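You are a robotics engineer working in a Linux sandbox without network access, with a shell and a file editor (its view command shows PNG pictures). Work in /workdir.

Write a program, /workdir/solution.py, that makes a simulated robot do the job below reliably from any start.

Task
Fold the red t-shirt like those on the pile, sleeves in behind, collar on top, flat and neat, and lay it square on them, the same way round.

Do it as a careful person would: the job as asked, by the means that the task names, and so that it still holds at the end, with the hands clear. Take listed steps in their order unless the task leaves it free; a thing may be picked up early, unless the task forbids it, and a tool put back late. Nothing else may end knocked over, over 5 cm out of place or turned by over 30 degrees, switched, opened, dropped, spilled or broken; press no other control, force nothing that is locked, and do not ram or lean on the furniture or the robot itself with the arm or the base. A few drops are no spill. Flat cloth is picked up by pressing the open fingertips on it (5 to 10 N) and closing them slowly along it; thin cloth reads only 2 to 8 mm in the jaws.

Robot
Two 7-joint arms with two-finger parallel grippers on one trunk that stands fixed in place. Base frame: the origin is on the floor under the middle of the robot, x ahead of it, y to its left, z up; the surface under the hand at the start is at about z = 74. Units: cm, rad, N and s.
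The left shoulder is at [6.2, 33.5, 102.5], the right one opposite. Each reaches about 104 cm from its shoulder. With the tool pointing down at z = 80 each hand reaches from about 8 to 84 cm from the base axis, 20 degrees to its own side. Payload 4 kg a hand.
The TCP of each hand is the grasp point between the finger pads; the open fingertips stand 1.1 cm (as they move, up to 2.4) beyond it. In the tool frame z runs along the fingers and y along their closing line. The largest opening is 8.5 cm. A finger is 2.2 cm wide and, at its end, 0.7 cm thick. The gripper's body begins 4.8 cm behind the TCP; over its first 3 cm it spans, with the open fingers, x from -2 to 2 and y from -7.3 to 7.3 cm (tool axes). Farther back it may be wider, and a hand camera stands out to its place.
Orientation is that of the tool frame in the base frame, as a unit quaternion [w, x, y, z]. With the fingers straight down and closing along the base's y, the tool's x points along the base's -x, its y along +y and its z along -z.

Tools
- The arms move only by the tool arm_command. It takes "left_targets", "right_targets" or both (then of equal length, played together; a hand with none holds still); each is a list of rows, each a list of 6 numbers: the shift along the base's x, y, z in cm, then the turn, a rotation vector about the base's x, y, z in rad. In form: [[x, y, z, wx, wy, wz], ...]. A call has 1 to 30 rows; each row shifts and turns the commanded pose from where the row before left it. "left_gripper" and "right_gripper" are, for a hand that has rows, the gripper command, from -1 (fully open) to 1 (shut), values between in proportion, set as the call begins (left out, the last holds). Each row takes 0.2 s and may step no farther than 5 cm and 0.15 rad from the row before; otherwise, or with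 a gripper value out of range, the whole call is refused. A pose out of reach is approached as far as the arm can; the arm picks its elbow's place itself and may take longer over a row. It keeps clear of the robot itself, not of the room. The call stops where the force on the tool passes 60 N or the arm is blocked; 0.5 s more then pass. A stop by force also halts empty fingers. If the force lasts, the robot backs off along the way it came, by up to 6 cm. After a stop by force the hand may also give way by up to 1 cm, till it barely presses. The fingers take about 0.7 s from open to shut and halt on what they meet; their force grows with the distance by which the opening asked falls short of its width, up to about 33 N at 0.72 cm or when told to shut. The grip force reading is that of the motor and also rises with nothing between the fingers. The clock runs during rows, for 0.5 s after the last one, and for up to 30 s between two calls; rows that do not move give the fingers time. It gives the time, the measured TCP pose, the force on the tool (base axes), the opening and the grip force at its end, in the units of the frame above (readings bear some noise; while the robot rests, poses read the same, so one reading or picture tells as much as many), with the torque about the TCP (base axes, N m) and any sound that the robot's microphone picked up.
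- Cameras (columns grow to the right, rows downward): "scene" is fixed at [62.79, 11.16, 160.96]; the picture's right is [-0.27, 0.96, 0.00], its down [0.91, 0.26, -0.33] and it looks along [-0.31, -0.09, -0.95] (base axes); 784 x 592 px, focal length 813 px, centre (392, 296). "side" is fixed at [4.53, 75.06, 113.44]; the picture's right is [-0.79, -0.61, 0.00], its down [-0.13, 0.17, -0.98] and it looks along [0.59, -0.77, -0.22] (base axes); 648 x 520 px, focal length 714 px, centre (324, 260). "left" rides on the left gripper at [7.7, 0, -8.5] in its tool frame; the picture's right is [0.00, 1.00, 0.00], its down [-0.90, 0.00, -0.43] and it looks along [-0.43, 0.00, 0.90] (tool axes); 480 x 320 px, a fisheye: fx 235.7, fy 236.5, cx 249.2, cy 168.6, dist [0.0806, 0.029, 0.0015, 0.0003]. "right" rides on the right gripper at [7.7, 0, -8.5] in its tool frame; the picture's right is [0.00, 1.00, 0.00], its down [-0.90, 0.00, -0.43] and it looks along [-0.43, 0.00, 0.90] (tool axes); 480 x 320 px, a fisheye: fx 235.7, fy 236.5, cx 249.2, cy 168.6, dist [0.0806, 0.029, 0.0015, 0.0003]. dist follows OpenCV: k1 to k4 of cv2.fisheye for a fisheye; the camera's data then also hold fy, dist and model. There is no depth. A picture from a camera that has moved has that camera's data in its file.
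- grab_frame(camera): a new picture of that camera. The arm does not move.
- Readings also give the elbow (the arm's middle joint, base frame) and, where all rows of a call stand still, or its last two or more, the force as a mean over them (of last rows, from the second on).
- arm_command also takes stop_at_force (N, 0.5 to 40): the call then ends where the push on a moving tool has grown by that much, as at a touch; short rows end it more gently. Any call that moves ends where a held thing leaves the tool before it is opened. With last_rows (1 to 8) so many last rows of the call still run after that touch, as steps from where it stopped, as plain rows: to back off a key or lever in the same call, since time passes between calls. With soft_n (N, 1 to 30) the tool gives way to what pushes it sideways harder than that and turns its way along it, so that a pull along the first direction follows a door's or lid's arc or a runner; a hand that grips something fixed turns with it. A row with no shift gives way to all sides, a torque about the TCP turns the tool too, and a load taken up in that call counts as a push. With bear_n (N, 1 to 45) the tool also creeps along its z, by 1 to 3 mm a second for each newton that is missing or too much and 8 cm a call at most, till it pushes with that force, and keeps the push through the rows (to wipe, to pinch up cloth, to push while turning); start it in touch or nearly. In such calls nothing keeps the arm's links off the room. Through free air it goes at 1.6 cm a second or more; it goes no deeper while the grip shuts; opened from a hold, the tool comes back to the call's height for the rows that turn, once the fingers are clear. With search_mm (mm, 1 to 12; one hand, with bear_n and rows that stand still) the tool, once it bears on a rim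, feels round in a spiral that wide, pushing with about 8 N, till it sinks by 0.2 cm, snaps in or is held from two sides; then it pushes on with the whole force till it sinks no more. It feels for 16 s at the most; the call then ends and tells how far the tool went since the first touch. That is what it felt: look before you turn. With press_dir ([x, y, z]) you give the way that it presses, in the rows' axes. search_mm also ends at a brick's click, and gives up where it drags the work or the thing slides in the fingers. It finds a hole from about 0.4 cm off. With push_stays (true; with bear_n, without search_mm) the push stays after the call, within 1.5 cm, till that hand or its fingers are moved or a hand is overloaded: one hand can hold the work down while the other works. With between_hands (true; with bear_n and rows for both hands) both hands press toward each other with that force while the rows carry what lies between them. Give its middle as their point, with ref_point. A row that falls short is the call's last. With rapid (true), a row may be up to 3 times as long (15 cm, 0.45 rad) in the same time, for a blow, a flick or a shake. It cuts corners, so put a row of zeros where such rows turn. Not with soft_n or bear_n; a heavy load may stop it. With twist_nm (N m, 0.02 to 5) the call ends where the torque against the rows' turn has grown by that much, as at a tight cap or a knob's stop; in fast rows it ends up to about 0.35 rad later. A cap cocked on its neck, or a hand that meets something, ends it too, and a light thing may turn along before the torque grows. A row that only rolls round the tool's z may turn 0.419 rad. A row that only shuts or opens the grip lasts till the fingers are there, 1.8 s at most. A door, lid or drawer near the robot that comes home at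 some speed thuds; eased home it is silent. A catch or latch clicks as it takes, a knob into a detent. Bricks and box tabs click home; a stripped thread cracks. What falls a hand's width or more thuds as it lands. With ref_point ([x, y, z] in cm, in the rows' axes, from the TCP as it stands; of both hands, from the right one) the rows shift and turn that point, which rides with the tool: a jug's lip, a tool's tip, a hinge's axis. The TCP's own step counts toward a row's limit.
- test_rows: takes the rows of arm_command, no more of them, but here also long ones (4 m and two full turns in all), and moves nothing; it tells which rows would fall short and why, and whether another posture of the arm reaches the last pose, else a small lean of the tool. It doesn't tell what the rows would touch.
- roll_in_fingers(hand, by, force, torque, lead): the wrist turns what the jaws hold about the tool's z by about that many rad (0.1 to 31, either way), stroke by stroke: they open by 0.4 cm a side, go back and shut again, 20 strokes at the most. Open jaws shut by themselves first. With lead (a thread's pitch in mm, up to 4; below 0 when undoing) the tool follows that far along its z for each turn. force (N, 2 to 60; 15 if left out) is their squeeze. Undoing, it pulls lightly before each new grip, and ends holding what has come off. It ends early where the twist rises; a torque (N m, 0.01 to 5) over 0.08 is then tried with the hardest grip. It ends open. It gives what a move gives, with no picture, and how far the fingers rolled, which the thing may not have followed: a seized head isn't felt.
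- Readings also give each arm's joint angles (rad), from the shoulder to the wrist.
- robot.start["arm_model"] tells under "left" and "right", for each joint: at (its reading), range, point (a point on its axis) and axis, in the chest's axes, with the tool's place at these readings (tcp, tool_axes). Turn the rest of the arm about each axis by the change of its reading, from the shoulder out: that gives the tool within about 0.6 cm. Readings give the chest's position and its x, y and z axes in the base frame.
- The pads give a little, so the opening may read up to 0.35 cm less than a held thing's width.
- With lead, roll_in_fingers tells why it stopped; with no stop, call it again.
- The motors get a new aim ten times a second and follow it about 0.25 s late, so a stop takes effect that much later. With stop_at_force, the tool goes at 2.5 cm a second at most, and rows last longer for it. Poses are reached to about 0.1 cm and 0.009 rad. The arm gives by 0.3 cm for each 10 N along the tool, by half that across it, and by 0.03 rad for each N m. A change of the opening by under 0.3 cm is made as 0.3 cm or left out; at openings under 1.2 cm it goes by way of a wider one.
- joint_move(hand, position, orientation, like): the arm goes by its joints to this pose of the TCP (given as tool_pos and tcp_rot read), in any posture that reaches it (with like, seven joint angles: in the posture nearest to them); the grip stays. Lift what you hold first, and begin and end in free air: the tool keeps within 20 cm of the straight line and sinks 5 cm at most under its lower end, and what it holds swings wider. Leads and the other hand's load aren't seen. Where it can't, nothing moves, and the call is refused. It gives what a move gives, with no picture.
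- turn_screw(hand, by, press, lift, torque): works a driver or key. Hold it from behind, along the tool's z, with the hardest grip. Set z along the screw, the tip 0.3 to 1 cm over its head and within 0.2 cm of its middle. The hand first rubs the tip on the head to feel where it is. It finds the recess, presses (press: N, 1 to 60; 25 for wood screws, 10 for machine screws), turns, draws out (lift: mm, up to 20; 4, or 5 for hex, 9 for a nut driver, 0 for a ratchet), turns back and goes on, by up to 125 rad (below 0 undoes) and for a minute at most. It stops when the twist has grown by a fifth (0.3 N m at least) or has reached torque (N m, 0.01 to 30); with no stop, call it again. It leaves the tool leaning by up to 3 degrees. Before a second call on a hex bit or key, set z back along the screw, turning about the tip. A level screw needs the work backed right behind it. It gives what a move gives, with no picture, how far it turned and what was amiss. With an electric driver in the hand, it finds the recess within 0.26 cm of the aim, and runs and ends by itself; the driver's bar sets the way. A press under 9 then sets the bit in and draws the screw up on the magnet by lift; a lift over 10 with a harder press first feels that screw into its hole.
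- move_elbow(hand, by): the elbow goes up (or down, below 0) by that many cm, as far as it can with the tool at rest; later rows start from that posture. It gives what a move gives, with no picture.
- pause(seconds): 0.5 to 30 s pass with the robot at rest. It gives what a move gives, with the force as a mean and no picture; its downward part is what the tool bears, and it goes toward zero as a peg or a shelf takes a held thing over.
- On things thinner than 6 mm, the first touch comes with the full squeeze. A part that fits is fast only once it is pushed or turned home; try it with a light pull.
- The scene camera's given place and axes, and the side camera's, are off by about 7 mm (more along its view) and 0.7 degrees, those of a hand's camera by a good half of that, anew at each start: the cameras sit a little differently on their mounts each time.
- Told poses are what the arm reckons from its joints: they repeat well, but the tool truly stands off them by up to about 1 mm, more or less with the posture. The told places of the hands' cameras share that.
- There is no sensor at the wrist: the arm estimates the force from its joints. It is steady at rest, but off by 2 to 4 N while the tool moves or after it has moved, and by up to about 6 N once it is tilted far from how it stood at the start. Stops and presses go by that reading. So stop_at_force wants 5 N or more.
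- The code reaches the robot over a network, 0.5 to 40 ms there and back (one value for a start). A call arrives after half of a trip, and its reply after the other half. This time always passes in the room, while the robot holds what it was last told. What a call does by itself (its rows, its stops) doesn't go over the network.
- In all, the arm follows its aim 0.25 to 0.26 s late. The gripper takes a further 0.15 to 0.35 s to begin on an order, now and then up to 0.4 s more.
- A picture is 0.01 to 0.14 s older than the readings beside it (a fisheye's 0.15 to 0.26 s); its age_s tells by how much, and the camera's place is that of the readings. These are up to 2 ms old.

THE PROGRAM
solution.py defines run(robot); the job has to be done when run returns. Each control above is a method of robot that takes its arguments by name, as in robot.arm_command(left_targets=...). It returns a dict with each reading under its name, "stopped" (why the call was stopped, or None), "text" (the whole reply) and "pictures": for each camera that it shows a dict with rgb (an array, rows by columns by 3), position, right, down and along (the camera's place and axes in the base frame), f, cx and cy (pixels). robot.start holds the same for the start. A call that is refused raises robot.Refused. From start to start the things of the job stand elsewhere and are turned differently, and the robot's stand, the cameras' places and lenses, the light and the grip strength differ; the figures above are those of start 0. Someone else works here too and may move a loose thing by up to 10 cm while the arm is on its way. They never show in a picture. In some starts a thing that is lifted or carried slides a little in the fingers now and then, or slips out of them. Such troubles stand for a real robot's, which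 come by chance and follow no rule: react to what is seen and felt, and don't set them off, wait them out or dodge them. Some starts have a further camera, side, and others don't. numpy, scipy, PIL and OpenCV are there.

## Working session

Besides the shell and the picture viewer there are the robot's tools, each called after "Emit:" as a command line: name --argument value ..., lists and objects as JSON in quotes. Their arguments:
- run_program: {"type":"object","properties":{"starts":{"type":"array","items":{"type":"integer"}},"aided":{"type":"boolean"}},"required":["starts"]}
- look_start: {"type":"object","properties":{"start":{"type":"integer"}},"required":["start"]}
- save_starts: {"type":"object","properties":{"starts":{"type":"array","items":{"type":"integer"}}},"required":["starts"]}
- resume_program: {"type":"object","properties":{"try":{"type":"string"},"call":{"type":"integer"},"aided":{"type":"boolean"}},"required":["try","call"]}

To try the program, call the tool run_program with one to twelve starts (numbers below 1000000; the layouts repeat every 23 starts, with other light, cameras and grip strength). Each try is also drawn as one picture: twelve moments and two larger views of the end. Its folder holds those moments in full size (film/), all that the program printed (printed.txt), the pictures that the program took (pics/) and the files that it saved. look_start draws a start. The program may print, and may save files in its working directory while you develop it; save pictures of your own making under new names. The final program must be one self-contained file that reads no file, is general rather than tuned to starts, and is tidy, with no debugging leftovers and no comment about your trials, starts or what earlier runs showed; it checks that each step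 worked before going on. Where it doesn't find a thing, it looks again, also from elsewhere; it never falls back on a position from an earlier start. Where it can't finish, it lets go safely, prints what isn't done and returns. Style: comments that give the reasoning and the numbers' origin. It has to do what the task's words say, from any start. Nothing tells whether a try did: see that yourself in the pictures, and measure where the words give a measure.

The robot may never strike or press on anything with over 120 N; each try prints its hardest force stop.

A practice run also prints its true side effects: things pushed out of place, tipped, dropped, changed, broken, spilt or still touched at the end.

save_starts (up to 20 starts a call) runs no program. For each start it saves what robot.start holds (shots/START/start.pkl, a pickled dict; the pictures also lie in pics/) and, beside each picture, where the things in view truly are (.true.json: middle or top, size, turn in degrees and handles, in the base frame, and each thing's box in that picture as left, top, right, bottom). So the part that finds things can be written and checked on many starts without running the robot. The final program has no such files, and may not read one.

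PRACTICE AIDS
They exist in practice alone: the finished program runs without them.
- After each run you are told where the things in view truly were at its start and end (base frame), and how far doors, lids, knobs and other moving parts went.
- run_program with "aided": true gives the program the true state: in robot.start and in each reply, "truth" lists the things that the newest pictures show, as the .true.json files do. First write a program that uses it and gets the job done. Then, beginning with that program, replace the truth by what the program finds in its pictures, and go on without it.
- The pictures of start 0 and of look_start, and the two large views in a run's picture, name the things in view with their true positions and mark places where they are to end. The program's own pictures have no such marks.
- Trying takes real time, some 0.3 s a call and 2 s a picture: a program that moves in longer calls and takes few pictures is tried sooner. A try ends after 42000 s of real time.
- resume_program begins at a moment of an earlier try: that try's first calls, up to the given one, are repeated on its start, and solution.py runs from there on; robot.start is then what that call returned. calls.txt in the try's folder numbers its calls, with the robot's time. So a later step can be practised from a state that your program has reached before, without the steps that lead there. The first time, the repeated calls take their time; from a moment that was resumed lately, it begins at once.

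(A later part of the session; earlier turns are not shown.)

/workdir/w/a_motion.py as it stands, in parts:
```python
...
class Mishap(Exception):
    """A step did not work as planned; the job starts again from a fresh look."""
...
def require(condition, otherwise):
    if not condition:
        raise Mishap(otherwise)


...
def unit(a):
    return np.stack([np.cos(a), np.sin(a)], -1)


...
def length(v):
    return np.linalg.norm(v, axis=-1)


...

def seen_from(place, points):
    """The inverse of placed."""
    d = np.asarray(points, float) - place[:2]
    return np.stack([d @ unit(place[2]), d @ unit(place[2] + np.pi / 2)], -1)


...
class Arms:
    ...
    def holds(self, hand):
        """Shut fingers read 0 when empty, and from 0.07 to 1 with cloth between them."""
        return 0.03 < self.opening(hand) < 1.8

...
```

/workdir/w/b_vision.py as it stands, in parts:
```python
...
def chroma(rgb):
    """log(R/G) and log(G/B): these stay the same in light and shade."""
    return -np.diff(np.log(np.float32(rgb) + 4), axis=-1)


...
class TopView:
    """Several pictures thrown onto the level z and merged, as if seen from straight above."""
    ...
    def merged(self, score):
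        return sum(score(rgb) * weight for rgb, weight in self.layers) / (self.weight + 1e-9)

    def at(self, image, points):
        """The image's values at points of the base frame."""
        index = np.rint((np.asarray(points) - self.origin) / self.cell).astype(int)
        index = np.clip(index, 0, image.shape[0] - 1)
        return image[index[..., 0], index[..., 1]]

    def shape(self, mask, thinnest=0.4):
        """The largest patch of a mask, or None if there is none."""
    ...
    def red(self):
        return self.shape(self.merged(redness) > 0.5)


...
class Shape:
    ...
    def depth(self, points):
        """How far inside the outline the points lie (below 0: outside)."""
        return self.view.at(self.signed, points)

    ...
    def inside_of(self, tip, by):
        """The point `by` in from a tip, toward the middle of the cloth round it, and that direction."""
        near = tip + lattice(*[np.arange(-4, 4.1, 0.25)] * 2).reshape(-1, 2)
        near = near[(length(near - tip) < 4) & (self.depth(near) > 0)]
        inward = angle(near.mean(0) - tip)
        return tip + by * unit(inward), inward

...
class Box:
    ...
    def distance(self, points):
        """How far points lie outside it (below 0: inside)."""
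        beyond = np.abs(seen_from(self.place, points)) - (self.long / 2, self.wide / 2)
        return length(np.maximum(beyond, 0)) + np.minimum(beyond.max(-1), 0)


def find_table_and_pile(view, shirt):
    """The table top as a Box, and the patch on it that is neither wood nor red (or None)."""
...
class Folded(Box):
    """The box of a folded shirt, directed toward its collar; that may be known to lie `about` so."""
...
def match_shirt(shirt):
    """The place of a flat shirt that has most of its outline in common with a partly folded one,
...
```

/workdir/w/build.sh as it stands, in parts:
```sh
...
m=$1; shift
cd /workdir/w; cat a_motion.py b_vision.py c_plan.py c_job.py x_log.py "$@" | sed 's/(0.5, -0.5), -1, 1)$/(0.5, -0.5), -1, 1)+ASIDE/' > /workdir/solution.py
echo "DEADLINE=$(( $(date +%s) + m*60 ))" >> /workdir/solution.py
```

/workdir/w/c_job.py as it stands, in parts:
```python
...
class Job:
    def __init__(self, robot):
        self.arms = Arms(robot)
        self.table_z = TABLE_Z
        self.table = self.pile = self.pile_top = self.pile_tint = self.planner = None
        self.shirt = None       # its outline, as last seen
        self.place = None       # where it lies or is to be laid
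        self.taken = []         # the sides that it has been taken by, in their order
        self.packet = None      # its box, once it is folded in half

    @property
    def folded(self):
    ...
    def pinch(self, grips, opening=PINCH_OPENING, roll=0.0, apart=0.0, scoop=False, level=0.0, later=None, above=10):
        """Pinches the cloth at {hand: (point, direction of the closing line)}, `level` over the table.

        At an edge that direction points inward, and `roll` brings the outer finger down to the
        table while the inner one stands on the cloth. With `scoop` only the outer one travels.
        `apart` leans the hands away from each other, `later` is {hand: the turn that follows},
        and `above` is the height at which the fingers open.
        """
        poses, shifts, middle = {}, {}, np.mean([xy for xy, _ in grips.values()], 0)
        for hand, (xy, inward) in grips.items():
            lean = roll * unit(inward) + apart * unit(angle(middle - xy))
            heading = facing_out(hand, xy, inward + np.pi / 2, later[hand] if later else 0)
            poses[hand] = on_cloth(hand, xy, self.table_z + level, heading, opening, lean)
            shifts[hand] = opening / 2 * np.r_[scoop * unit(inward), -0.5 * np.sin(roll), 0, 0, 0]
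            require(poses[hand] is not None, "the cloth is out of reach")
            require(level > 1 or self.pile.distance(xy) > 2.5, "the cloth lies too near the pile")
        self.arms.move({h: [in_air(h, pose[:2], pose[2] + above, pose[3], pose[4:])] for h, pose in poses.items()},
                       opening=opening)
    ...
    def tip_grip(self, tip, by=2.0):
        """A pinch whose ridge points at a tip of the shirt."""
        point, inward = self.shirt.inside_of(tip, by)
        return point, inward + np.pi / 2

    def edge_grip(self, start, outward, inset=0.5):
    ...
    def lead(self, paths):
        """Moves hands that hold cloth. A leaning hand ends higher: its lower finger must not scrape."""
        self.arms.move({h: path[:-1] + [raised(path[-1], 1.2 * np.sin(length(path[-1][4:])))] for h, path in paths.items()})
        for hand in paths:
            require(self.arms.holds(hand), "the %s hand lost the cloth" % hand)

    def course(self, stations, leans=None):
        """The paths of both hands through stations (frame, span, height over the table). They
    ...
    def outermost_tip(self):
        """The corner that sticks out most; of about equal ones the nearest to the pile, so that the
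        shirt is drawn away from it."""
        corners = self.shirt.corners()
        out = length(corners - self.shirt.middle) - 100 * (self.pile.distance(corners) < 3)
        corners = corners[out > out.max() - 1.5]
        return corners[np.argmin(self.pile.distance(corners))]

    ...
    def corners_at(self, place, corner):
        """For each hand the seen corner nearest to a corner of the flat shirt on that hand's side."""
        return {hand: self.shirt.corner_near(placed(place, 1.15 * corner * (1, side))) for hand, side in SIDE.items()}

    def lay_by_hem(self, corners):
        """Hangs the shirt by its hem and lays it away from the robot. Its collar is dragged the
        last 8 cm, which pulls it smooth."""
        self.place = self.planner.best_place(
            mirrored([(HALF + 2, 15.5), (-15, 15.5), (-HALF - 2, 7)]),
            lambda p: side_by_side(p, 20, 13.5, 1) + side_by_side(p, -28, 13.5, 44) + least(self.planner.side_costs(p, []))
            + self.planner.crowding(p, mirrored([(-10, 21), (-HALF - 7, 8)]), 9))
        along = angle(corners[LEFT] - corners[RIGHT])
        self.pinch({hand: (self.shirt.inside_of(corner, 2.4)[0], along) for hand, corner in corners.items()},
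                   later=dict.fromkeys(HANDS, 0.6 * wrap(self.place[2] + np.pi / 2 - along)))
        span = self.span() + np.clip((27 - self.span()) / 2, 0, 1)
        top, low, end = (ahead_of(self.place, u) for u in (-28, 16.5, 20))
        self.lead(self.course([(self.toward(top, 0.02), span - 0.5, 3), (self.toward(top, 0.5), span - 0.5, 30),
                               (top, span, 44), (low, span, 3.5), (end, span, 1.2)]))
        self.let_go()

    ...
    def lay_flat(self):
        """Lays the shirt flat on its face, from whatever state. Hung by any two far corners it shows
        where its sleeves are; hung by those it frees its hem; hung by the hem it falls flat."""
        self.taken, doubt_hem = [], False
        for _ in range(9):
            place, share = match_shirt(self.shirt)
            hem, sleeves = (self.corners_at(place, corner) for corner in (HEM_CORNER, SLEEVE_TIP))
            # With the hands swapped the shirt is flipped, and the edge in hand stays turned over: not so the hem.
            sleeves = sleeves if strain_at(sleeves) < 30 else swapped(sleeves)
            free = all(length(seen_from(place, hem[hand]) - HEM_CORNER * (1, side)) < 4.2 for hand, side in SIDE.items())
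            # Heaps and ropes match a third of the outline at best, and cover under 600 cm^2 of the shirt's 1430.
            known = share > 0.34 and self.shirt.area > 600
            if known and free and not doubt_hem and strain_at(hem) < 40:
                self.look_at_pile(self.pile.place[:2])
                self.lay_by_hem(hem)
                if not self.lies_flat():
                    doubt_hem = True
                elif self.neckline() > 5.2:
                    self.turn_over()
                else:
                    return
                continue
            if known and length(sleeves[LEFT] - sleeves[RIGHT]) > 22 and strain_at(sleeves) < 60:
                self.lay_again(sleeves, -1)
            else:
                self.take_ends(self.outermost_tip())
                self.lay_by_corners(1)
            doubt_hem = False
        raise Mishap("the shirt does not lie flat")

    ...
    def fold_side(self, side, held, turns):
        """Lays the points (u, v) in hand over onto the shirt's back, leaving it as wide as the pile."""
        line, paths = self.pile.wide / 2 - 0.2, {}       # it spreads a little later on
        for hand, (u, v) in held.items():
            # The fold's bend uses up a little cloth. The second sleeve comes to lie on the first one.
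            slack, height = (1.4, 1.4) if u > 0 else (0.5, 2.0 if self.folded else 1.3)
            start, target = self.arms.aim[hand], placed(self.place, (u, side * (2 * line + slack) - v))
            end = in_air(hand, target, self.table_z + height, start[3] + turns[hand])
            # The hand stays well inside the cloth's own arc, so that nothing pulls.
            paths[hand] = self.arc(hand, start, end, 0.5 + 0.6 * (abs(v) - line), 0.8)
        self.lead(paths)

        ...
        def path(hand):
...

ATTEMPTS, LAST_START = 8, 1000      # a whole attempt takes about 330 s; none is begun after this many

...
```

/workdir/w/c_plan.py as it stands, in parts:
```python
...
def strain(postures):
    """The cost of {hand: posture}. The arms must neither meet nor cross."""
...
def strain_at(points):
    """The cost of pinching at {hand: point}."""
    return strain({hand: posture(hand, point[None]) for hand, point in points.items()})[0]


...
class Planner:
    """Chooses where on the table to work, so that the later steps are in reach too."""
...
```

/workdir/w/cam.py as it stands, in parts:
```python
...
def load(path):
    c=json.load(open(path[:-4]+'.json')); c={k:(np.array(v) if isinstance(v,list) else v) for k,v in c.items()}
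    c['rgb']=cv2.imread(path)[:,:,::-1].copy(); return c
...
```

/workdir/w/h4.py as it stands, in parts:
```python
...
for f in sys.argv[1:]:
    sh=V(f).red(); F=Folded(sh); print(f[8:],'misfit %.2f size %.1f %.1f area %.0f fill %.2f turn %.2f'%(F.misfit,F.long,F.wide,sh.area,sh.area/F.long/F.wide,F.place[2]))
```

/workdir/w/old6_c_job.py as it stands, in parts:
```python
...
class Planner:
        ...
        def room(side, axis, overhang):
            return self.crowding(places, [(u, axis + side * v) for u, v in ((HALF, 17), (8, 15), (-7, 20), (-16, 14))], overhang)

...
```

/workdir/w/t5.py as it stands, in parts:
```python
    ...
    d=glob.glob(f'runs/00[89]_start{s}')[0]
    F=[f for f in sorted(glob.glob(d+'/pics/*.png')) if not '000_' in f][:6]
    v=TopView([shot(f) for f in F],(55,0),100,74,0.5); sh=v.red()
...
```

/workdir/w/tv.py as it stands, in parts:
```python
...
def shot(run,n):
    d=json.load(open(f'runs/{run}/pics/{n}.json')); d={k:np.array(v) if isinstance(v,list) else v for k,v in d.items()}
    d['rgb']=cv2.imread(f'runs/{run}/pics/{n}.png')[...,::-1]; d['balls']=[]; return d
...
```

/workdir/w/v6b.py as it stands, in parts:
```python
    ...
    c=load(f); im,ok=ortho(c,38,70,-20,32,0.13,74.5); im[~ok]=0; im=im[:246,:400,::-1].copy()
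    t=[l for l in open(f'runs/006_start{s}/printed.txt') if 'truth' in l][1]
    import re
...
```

View /workdir/w/o1.png

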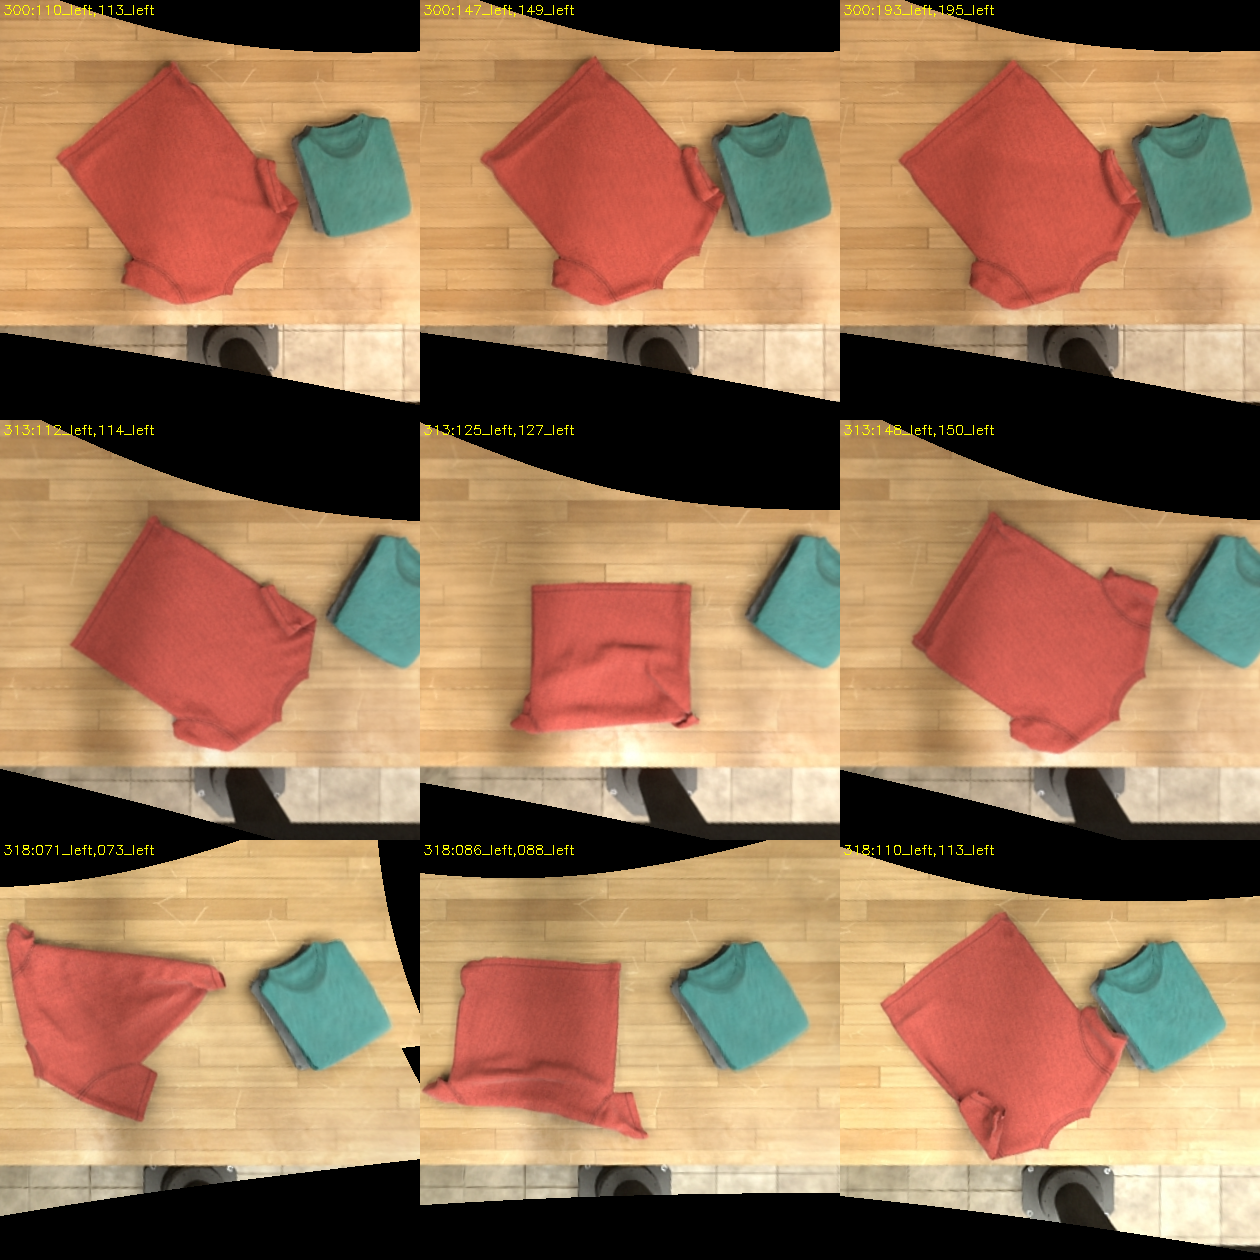

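```bash
cd /workdir/w; for f in a_motion b_vision c_plan c_job; do cp $f.py old14_$f.py; done; cp ../solution.py clean026.py
python3 - <<'E'
def sub(f,a,b):
    s=open(f).read(); assert s.count(a)==1,(f,a,s.count(a)); open(f,'w').write(s.replace(a,b))
F='c_job.py'
sub(F,'''        self.packet = None      # its box, once it is folded in half
''','''        self.packet = None      # its box, once it is folded in half
        self.tried = []         # the points pinched at since it was last moved
''')
sub(F,'''        poses, shifts, middle = {}, {}, np.mean([xy for xy, _ in grips.values()], 0)
''','''        points = [xy for xy, _ in grips.values()]
        self.tried += points
        poses, shifts, middle = {}, {}, np.mean(points, 0)
''')
sub(F,'''        """A pinch whose ridge points at a tip of the shirt."""
        point, inward = self.shirt.inside_of(tip, by)
        return point, inward + np.pi / 2
''','''        """A pinch whose ridge points at a tip of the shirt; farther in, where the pile leaves the fingers no room."""
        point, inward = self.shirt.inside_of(tip, by)
        ray = point + np.arange(0, 7, 0.5)[:, None] * unit(inward)
        return ray[np.argmax(np.minimum(self.pile.distance(ray), 3.5))], inward + np.pi / 2

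    def hopeless(self, tip):
        """One failure at a tip may be chance. After two, some other grip has to be tried."""
        return sum(length(self.tip_grip(tip)[0] - point) < 3 for point in self.tried) >= 2

    def handy(self, tips, most):
        """Whether {hand: tip} can be pinched, with no more than that strain."""
        return strain_at(tips) < most and not any(map(self.hopeless, tips.values()))
''')
sub(F,'''            require(self.arms.holds(hand), "the %s hand lost the cloth" % hand)
''','''            require(self.arms.holds(hand), "the %s hand lost the cloth" % hand)
        self.tried = []
''')
sub(F,'''        out = length(corners - self.shirt.middle) - 100 * (self.pile.distance(corners) < 3)
''','''        barred = (self.pile.distance(corners) < 3) | [self.hopeless(corner) for corner in corners]
        out = length(corners - self.shirt.middle) - 100 * barred
''')
sub(F,'''(self.shirt.inside_of(corner, 2.4)[0], along)''','''(self.tip_grip(corner, 2.4)[0], along)''')
sub(F,'''not doubt_hem and strain_at(hem) < 40:''','''not doubt_hem and self.handy(hem, 40):''')
sub(F,'''> 22 and strain_at(sleeves) < 60:''','''> 22 and self.handy(sleeves, 60):''')
sub(F,'''ATTEMPTS, LAST_START = 8, 1000      # a whole attempt takes about 330 s; none is begun after this many''','''ATTEMPTS = 12           # many end early, at a failed pinch
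LAST_START = 1000       # seconds after which none is begun; a whole one takes about 330''')
E
cat a_motion.py b_vision.py c_plan.py c_job.py > ../solution.py; cd ..
cat > w/meas.py <<'E'
# meas.py batch : result outline against the true pile
import sys,glob,os,numpy as np,cv2
sys.path.insert(0,'w'); from tv import *
P={0:(58.7,-20.1,-97),1:(66.9,-8,-75),2:(67.1,-50,-123),3:(47.5,-30.7,-92),4:(57.3,-22.4,-76),5:(51.6,-26.6,-116),6:(48.2,-31.2,-61),7:(61.3,-37.2,-69),8:(47.2,-29.7,-96),9:(53.1,-34.7,-102),10:(53,-47.5,-56),11:(60.3,-34.7,-122),12:(56.6,-53.2,-112),13:(48.9,-61.2,-134),14:(65.1,-16.2,-122),15:(43.6,-25.9,-82),16:(54.8,-57.4,-62),17:(52.3,-29.2,-70),18:(58.9,-37.6,-61),19:(68.7,-0.6,-58),20:(58.5,-35.3,-74),21:(45.1,-38.9,-82),22:(76.6,-31.4,-88)}
ims=[]
for d in sorted(glob.glob(f'runs/{sys.argv[1]}_*')):
    run=d[5:]; n=int(run.split('start')[1])
    if 'Done:' not in open(d+'/printed.txt').read(): print(n,'not done'); continue
    x,y,t=P[n%23]; pile=np.array([x,y,np.radians(t+90)])
    names=[os.path.basename(f)[:-4] for f in sorted(glob.glob(d+'/pics/*.png'))[-4:]]; shots=[shot(run,k) for k in names]
    v=G['TopView'](shots,pile[:2],17,79.7,0.1); sh=v.red(); own=G['seen_from'](pile,sh.outline); F=G['Folded'](sh,pile[2])
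    H,xy=G['relief'](shots,pile[:2],78.2+np.arange(0,8,0.2)); o=G['seen_from'](pile,xy); inner=(abs(o[...,0])<8.4)&(abs(o[...,1])<6.5)
    b=np.array([-own.min(0),own.max(0)])-(11.45,9.45)
    print(n,'size %.1f x %.1f'%tuple(np.ptp(own,axis=0)),'beyond fold %.1f collar %.1f right %.1f left %.1f'%(b[0,0],b[1,0],b[0,1],b[1,1]),'turn %.0f'%np.degrees(G['wrap'](F.place[2]-pile[2])),'misfit %.2f'%F.misfit,'top',np.percentile(H[inner],[5,50,97]).round(1))
    im=np.uint8(sum(rgb*w[...,None] for rgb,w in v.layers)/(v.weight[...,None]+1e-9))
    g=G['placed'](pile,G['lattice'](np.arange(16,-16,-.1),np.arange(16,-16,-.1))); im=np.ascontiguousarray(v.at(im,g)[...,::-1])
    cv2.rectangle(im,(160-94,160-114),(160+94,160+114),(255,255,0),1); cv2.putText(im,str(n),(3,14),0,0.5,(0,255,255),1); ims.append(im)
while len(ims)%4: ims.append(0*ims[0])
cv2.imwrite('w/o1.png',np.vstack([np.hstack(ims[i:i+4]) for i in range(0,len(ims),4)]))
E
python3 w/meas.py 026
```

```text
300 size 22.4 x 20.6 beyond fold -0.3 collar -0.3 right 0.9 left 0.8 turn -3 misfit 0.32 top [78.6 79.4 80.2]
301 size 22.1 x 19.9 beyond fold -0.1 collar -0.7 right -0.4 left 1.4 turn 1 misfit 0.20 top [80.  80.4 80.8]
302 size 23.2 x 19.3 beyond fold -0.6 collar 0.9 right -0.0 left 0.4 turn 3 misfit 0.28 top [79.2 80.  80.8]
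303 size 23.5 x 19.1 beyond fold -0.6 collar 1.2 right -0.4 left 0.6 turn 3 misfit 0.24 top [79.  79.6 80. ]
305 size 20.9 x 19.6 beyond fold -1.7 collar -0.4 right 0.6 left 0.2 turn 2 misfit 0.21 top [79.4 80.2 80.6]
309 size 22.5 x 18.7 beyond fold -0.2 collar -0.2 right -0.3 left 0.2 turn -0 misfit 0.15 top [79.  79.6 80.4]
311 size 23.0 x 19.3 beyond fold -0.1 collar 0.3 right 0.7 left -0.3 turn 2 misfit 0.30 top [80.  80.6 81.4]
312 size 22.3 x 19.2 beyond fold -0.2 collar -0.4 right -0.3 left 0.5 turn 2 misfit 0.22 top [79.6 80.2 80.6]
313 size 22.8 x 18.5 beyond fold 0.2 collar -0.3 right -0.5 left 0.1 turn 2 misfit 0.18 top [79.2 80.4 81. ]
315 size 22.5 x 22.2 beyond fold -0.3 collar -0.1 right 1.8 left 1.5 turn 2 misfit 0.35 top [79.  79.8 80.6]
318 not done
321 size 21.9 x 19.0 beyond fold -0.9 collar -0.1 right 0.3 left -0.2 turn 3 misfit 0.21 top [80.4 81.2 81.8]
```

View /workdir/w/o1.png

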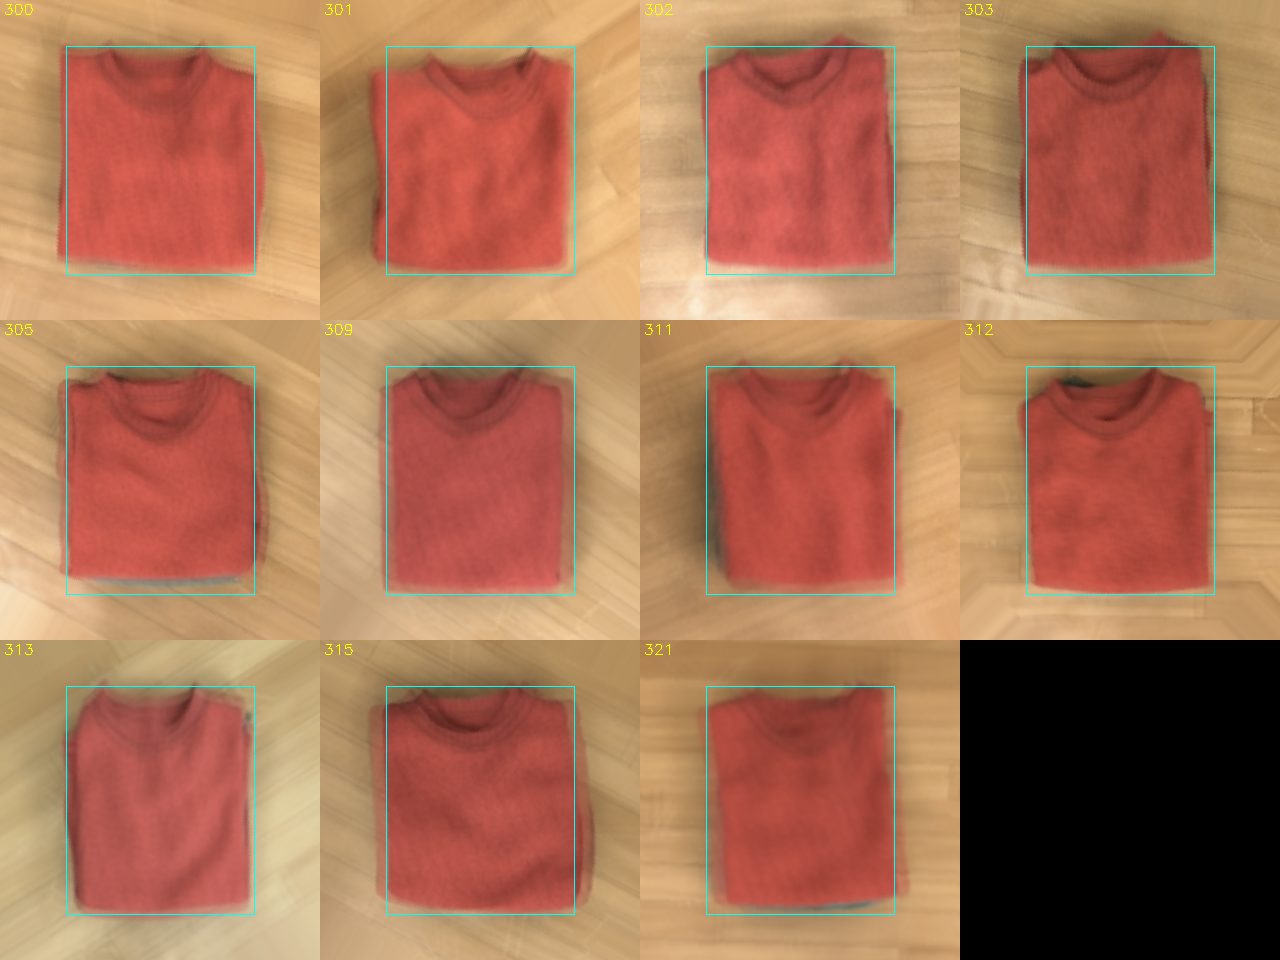

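```bash
cd /workdir; python3 - <<'E'
s=open('w/meas.py').read()
s=s.replace("ims=[]\n","""ims=[]
def mount(run,pile):
    names=[os.path.basename(f)[:-4] for f in sorted(glob.glob(f'runs/{run}/pics/*.png')) if not os.path.basename(f).startswith('000')]
    S=[dict(shot(run,k),hand=k.split('_')[1]) for k in names[:14]]
    v=G['TopView'](S[:6],(55,0),100,74,0.5); sh=v.red(); table,_=G['find_table_and_pile'](v,sh)
    xy=G['lattice'](np.arange(28,90,.25),np.arange(-55,55,.25))
    bare=np.min([-table.distance(xy),-sh.depth(xy),G['length'](xy-pile[:2])-16],0)>4
    return G['mount_errors'](S[6:],np.dstack([xy,np.full(xy.shape[:2],74.)]),bare,.25)
""",1).replace("shots=[shot(run,k) for k in names]","M=mount(run,pile); shots=[G['remounted'](shot(run,k),M[k.split('_')[1]]) for k in names]")
s=s.replace("'top',np","'each',[np.ptp(G['seen_from'](pile,G['TopView'](shots[k:k+2],pile[:2],17,79.7,0.1).red().outline)[:,1]).round(1).item() for k in (0,2)],'top',np")
open('w/meas.py','w').write(s)
E
time python3 w/meas.py 026
```

```text
300 size 22.1 x 20.6 beyond fold -0.5 collar -0.3 right 1.0 left 0.6 turn -2 misfit 0.27 each [20.6, 20.5] top [79.2 79.8 80.6]
301 size 21.6 x 20.1 beyond fold -0.3 collar -1.0 right -0.3 left 1.5 turn -1 misfit 0.18 each [20.0, 20.1] top [79.4 80.  80.4]
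302 size 23.2 x 19.4 beyond fold -0.6 collar 0.9 right -0.0 left 0.5 turn 4 misfit 0.27 each [19.3, 19.3] top [79.2 80.2 80.8]
303 size 23.7 x 19.5 beyond fold -0.5 collar 1.3 right -0.2 left 0.8 turn 4 misfit 0.23 each [19.4, 19.4] top [79.6 80.2 80.6]
305 size 21.1 x 20.4 beyond fold -1.5 collar -0.3 right 0.9 left 0.5 turn 1 misfit 0.21 each [20.3, 20.3] top [79.2 80.4 80.8]
309 size 22.3 x 18.5 beyond fold -0.1 collar -0.4 right -0.4 left -0.0 turn 1 misfit 0.18 each [18.5, 18.5] top [79.6 80.4 81.2]
311 size 22.5 x 18.8 beyond fold -0.6 collar 0.1 right 0.6 left -0.7 turn 2 misfit 0.14 each [18.6, 18.8] top [79.6 80.2 80.8]
312 size 22.3 x 19.3 beyond fold -0.1 collar -0.5 right -0.2 left 0.6 turn 3 misfit 0.21 each [19.4, 19.3] top [79.6 80.2 80.6]
313 size 22.5 x 18.6 beyond fold -0.1 collar -0.3 right -0.5 left 0.2 turn 2 misfit 0.18 each [18.6, 18.5] top [79.4 80.4 81. ]
315 size 22.9 x 21.3 beyond fold -0.3 collar 0.3 right 1.3 left 1.0 turn 2 misfit 0.28 each [21.1, 21.3] top [79.4 80.  80.8]
318 not done
321 size 21.9 x 20.1 beyond fold -0.8 collar -0.2 right 0.9 left 0.3 turn 4 misfit 0.20 each [19.8, 19.9] top [80.  80.6 81.2]
real	0m41.101s
user	0m40.852s
sys	0m1.090s
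```

View /workdir/w/o1.png

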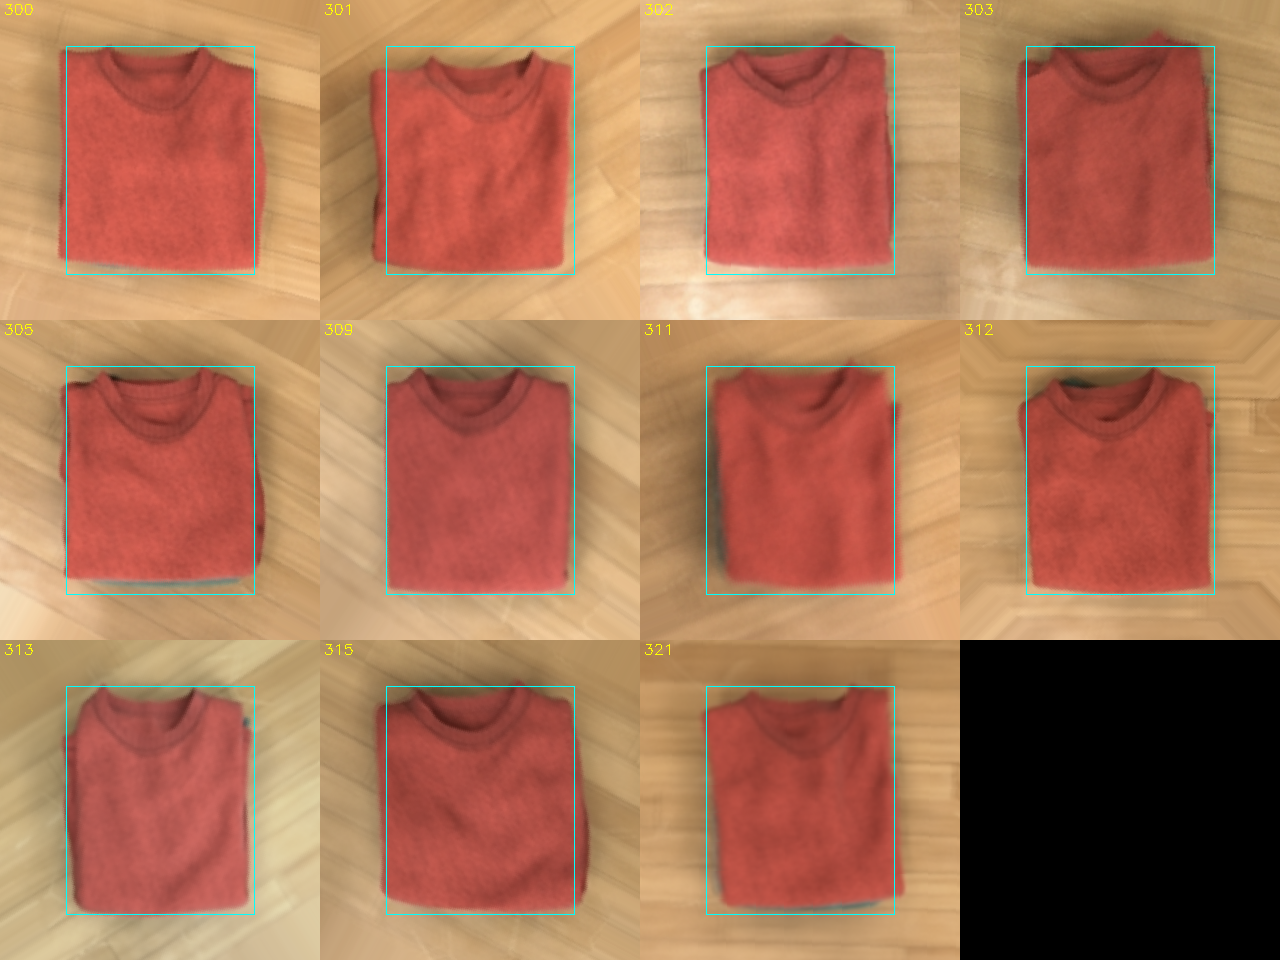

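```bash
cd /workdir/w; sed -i 's|line, paths = self.pile.wide / 2 - 0.2, {}       # it spreads a little later on|line, paths = self.pile.wide / 2 - 0.35, {}      # it spreads a little later on|' c_job.py; cat a_motion.py b_vision.py c_plan.py c_job.py > ../solution.py; cd ..; diff w/clean026.py solution.py
cat > w/t318.py <<'E'
import sys,pickle,numpy as np; sys.path.insert(0,'w'); from tv import *
import solution as S
class R: start=pickle.load(open('shots/19/start.pkl','rb')); Refused=Exception
for run,sv,pl,sh,c in (('026_start318',['110_left','113_left'],['091_right','093_right','095_right','098_right'],None,(68.7,-.6)),('026_start300',['110_left','113_left'],['040_right'],None,(66.9,-8))):
    j=S.Job(R); names=[n[:-4] for n in sorted(__import__('os').listdir(f'runs/{run}/pics')) if n.endswith('png') and not n.startswith('000')]
    v=S.TopView([shot(run,n) for n in names[:6]],(55,0),100,74,.5); j.table,_=S.find_table_and_pile(v,v.red())
    v=S.TopView([shot(run,n) for n in names[14:18]],c,30,77.2); m=S.length(v.xy-c)<4
    j.pile_tint=np.median(np.vstack([S.chroma(r)[m&(w>0)] for r,w in v.layers]),0); j.pile=S.Folded(v.shape(v.merged(j.like_pile)>.5,.6)); j.planner=S.Planner(j.table,j.pile)
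    j.shirt=S.TopView([shot(run,n) for n in sv],(60,25),42,74.4).red(); place,share=S.match_shirt(j.shirt)
    for nm,k in (('hem',S.HEM_CORNER),('sleeves',S.SLEEVE_TIP)):
        t=j.corners_at(place,k); print(run,nm,'strain %.1f'%S.strain_at(t),*[(t[h].round(1),j.tip_grip(t[h])[0].round(1),round(float(j.pile.distance(j.tip_grip(t[h])[0])),1)) for h in t])
    # every pinch fails: the choice must move on
    j.look_at_pile=lambda *a:None
    def move(*a,**k): raise S.Mishap('stub')
    def pinch(g,*a,**k):
        j.tried+=[xy for xy,_ in g.values()]; raise S.Mishap(sys._getframe(1).f_code.co_name+str([xy.round(0).tolist() for xy,_ in g.values()]))
    j.pinch=pinch; j.arms.move=lambda *a,**k:None
    for _ in range(8):
        try: j.lay_flat()
        except S.Mishap as e: print('   ',e)
E
PYTHONPATH=/workdir python3 w/t318.py
```

```text
777a778
>         self.tried = []         # the points pinched at since it was last moved
953c954,956
<         poses, shifts, middle = {}, {}, np.mean([xy for xy, _ in grips.values()], 0)
---
>         points = [xy for xy, _ in grips.values()]
>         self.tried += points
>         poses, shifts, middle = {}, {}, np.mean(points, 0)
979c982
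<         """A pinch whose ridge points at a tip of the shirt."""
---
>         """A pinch whose ridge points at a tip of the shirt; farther in, where the pile leaves the fingers no room."""
981c984,993
<         return point, inward + np.pi / 2
---
>         ray = point + np.arange(0, 7, 0.5)[:, None] * unit(inward)
>         return ray[np.argmax(np.minimum(self.pile.distance(ray), 3.5))], inward + np.pi / 2
> 
>     def hopeless(self, tip):
>         """One failure at a tip may be chance. After two, some other grip has to be tried."""
>         return sum(length(self.tip_grip(tip)[0] - point) < 3 for point in self.tried) >= 2
> 
>     def handy(self, tips, most):
>         """Whether {hand: tip} can be pinched, with no more than that strain."""
>         return strain_at(tips) < most and not any(map(self.hopeless, tips.values()))
991a1004
>         self.tried = []
1061c1074,1075
<         out = length(corners - self.shirt.middle) - 100 * (self.pile.distance(corners) < 3)
---
>         barred = (self.pile.distance(corners) < 3) | [self.hopeless(corner) for corner in corners]
>         out = length(corners - self.shirt.middle) - 100 * barred
1155c1169
<         self.pinch({hand: (self.shirt.inside_of(corner, 2.4)[0], along) for hand, corner in corners.items()},
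---
>         self.pinch({hand: (self.tip_grip(corner, 2.4)[0], along) for hand, corner in corners.items()},
1211c1225
<             if known and free and not doubt_hem and strain_at(hem) < 40:
---
>             if known and free and not doubt_hem and self.handy(hem, 40):
1221c1235
<             if known and length(sleeves[LEFT] - sleeves[RIGHT]) > 22 and strain_at(sleeves) < 60:
---
>             if known and length(sleeves[LEFT] - sleeves[RIGHT]) > 22 and self.handy(sleeves, 60):
1287c1301
<         line, paths = self.pile.wide / 2 - 0.2, {}       # it spreads a little later on
---
>         line, paths = self.pile.wide / 2 - 0.35, {}      # it spreads a little later on
1472c1486,1487
< ATTEMPTS, LAST_START = 8, 1000      # a whole attempt takes about 330 s; none is begun after this many
---
> ATTEMPTS = 12           # many end early, at a failed pinch
> LAST_START = 1000       # seconds after which none is begun; a whole one takes about 330Traceback (most recent call last):
  File "/workdir/w/t318.py", line 1, in <module>
    import sys,pickle,numpy as np; sys.path.insert(0,'w'); from tv import *
                                                           ^^^^^^^^^^^^^^^^
  File "/workdir/w/tv.py", line 2, in <module>
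    import sys,json,cv2,numpy as np,runpy
ModuleNotFoundError: No module named 'cv2'
```

```bash
cd /workdir; sed -i "1s|sys.path.insert(0,'w')|sys.path[:0]=['w','.']|" w/t318.py; python3 w/t318.py
```

```text
026_start318 hem strain 87.7 (array([69.1, 53.3]), array([68.7, 51.4]), 39.1) (array([87.2, 29.6]), array([85.2, 29.8]), 21.2)
026_start318 sleeves strain 0.0 (array([38.4, 31.6]), array([40.2, 30.8]), 33.2) (array([61.5,  4.9]), array([60.3,  8.7]), 3.6)
    lay_again[[40.0, 31.0], [60.0, 9.0]]
    lay_again[[40.0, 31.0], [60.0, 9.0]]
    draw_out[[85.0, 30.0]]
    draw_out[[85.0, 30.0]]
    draw_out[[69.0, 51.0]]
    draw_out[[69.0, 51.0]]
    draw_out[[48.0, 14.0]]
    draw_out[[48.0, 14.0]]
026_start300 hem strain 87.6 (array([70.6, 50.2]), array([70.3, 48.2]), 45.1) (array([89.2, 27. ]), array([87.2, 27.4]), 27.1)
026_start300 sleeves strain 0.0 (array([45.9, 37.3]), array([46.6, 35.5]), 38.3) (array([69.2,  7. ]), array([67.9,  8.5]), 6.8)
    lay_again[[47.0, 35.0], [68.0, 9.0]]
    lay_again[[47.0, 35.0], [68.0, 9.0]]
    draw_out[[87.0, 27.0]]
    draw_out[[87.0, 27.0]]
    draw_out[[70.0, 48.0]]
    draw_out[[70.0, 48.0]]
    draw_out[[51.0, 9.0]]
    draw_out[[51.0, 9.0]]
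```

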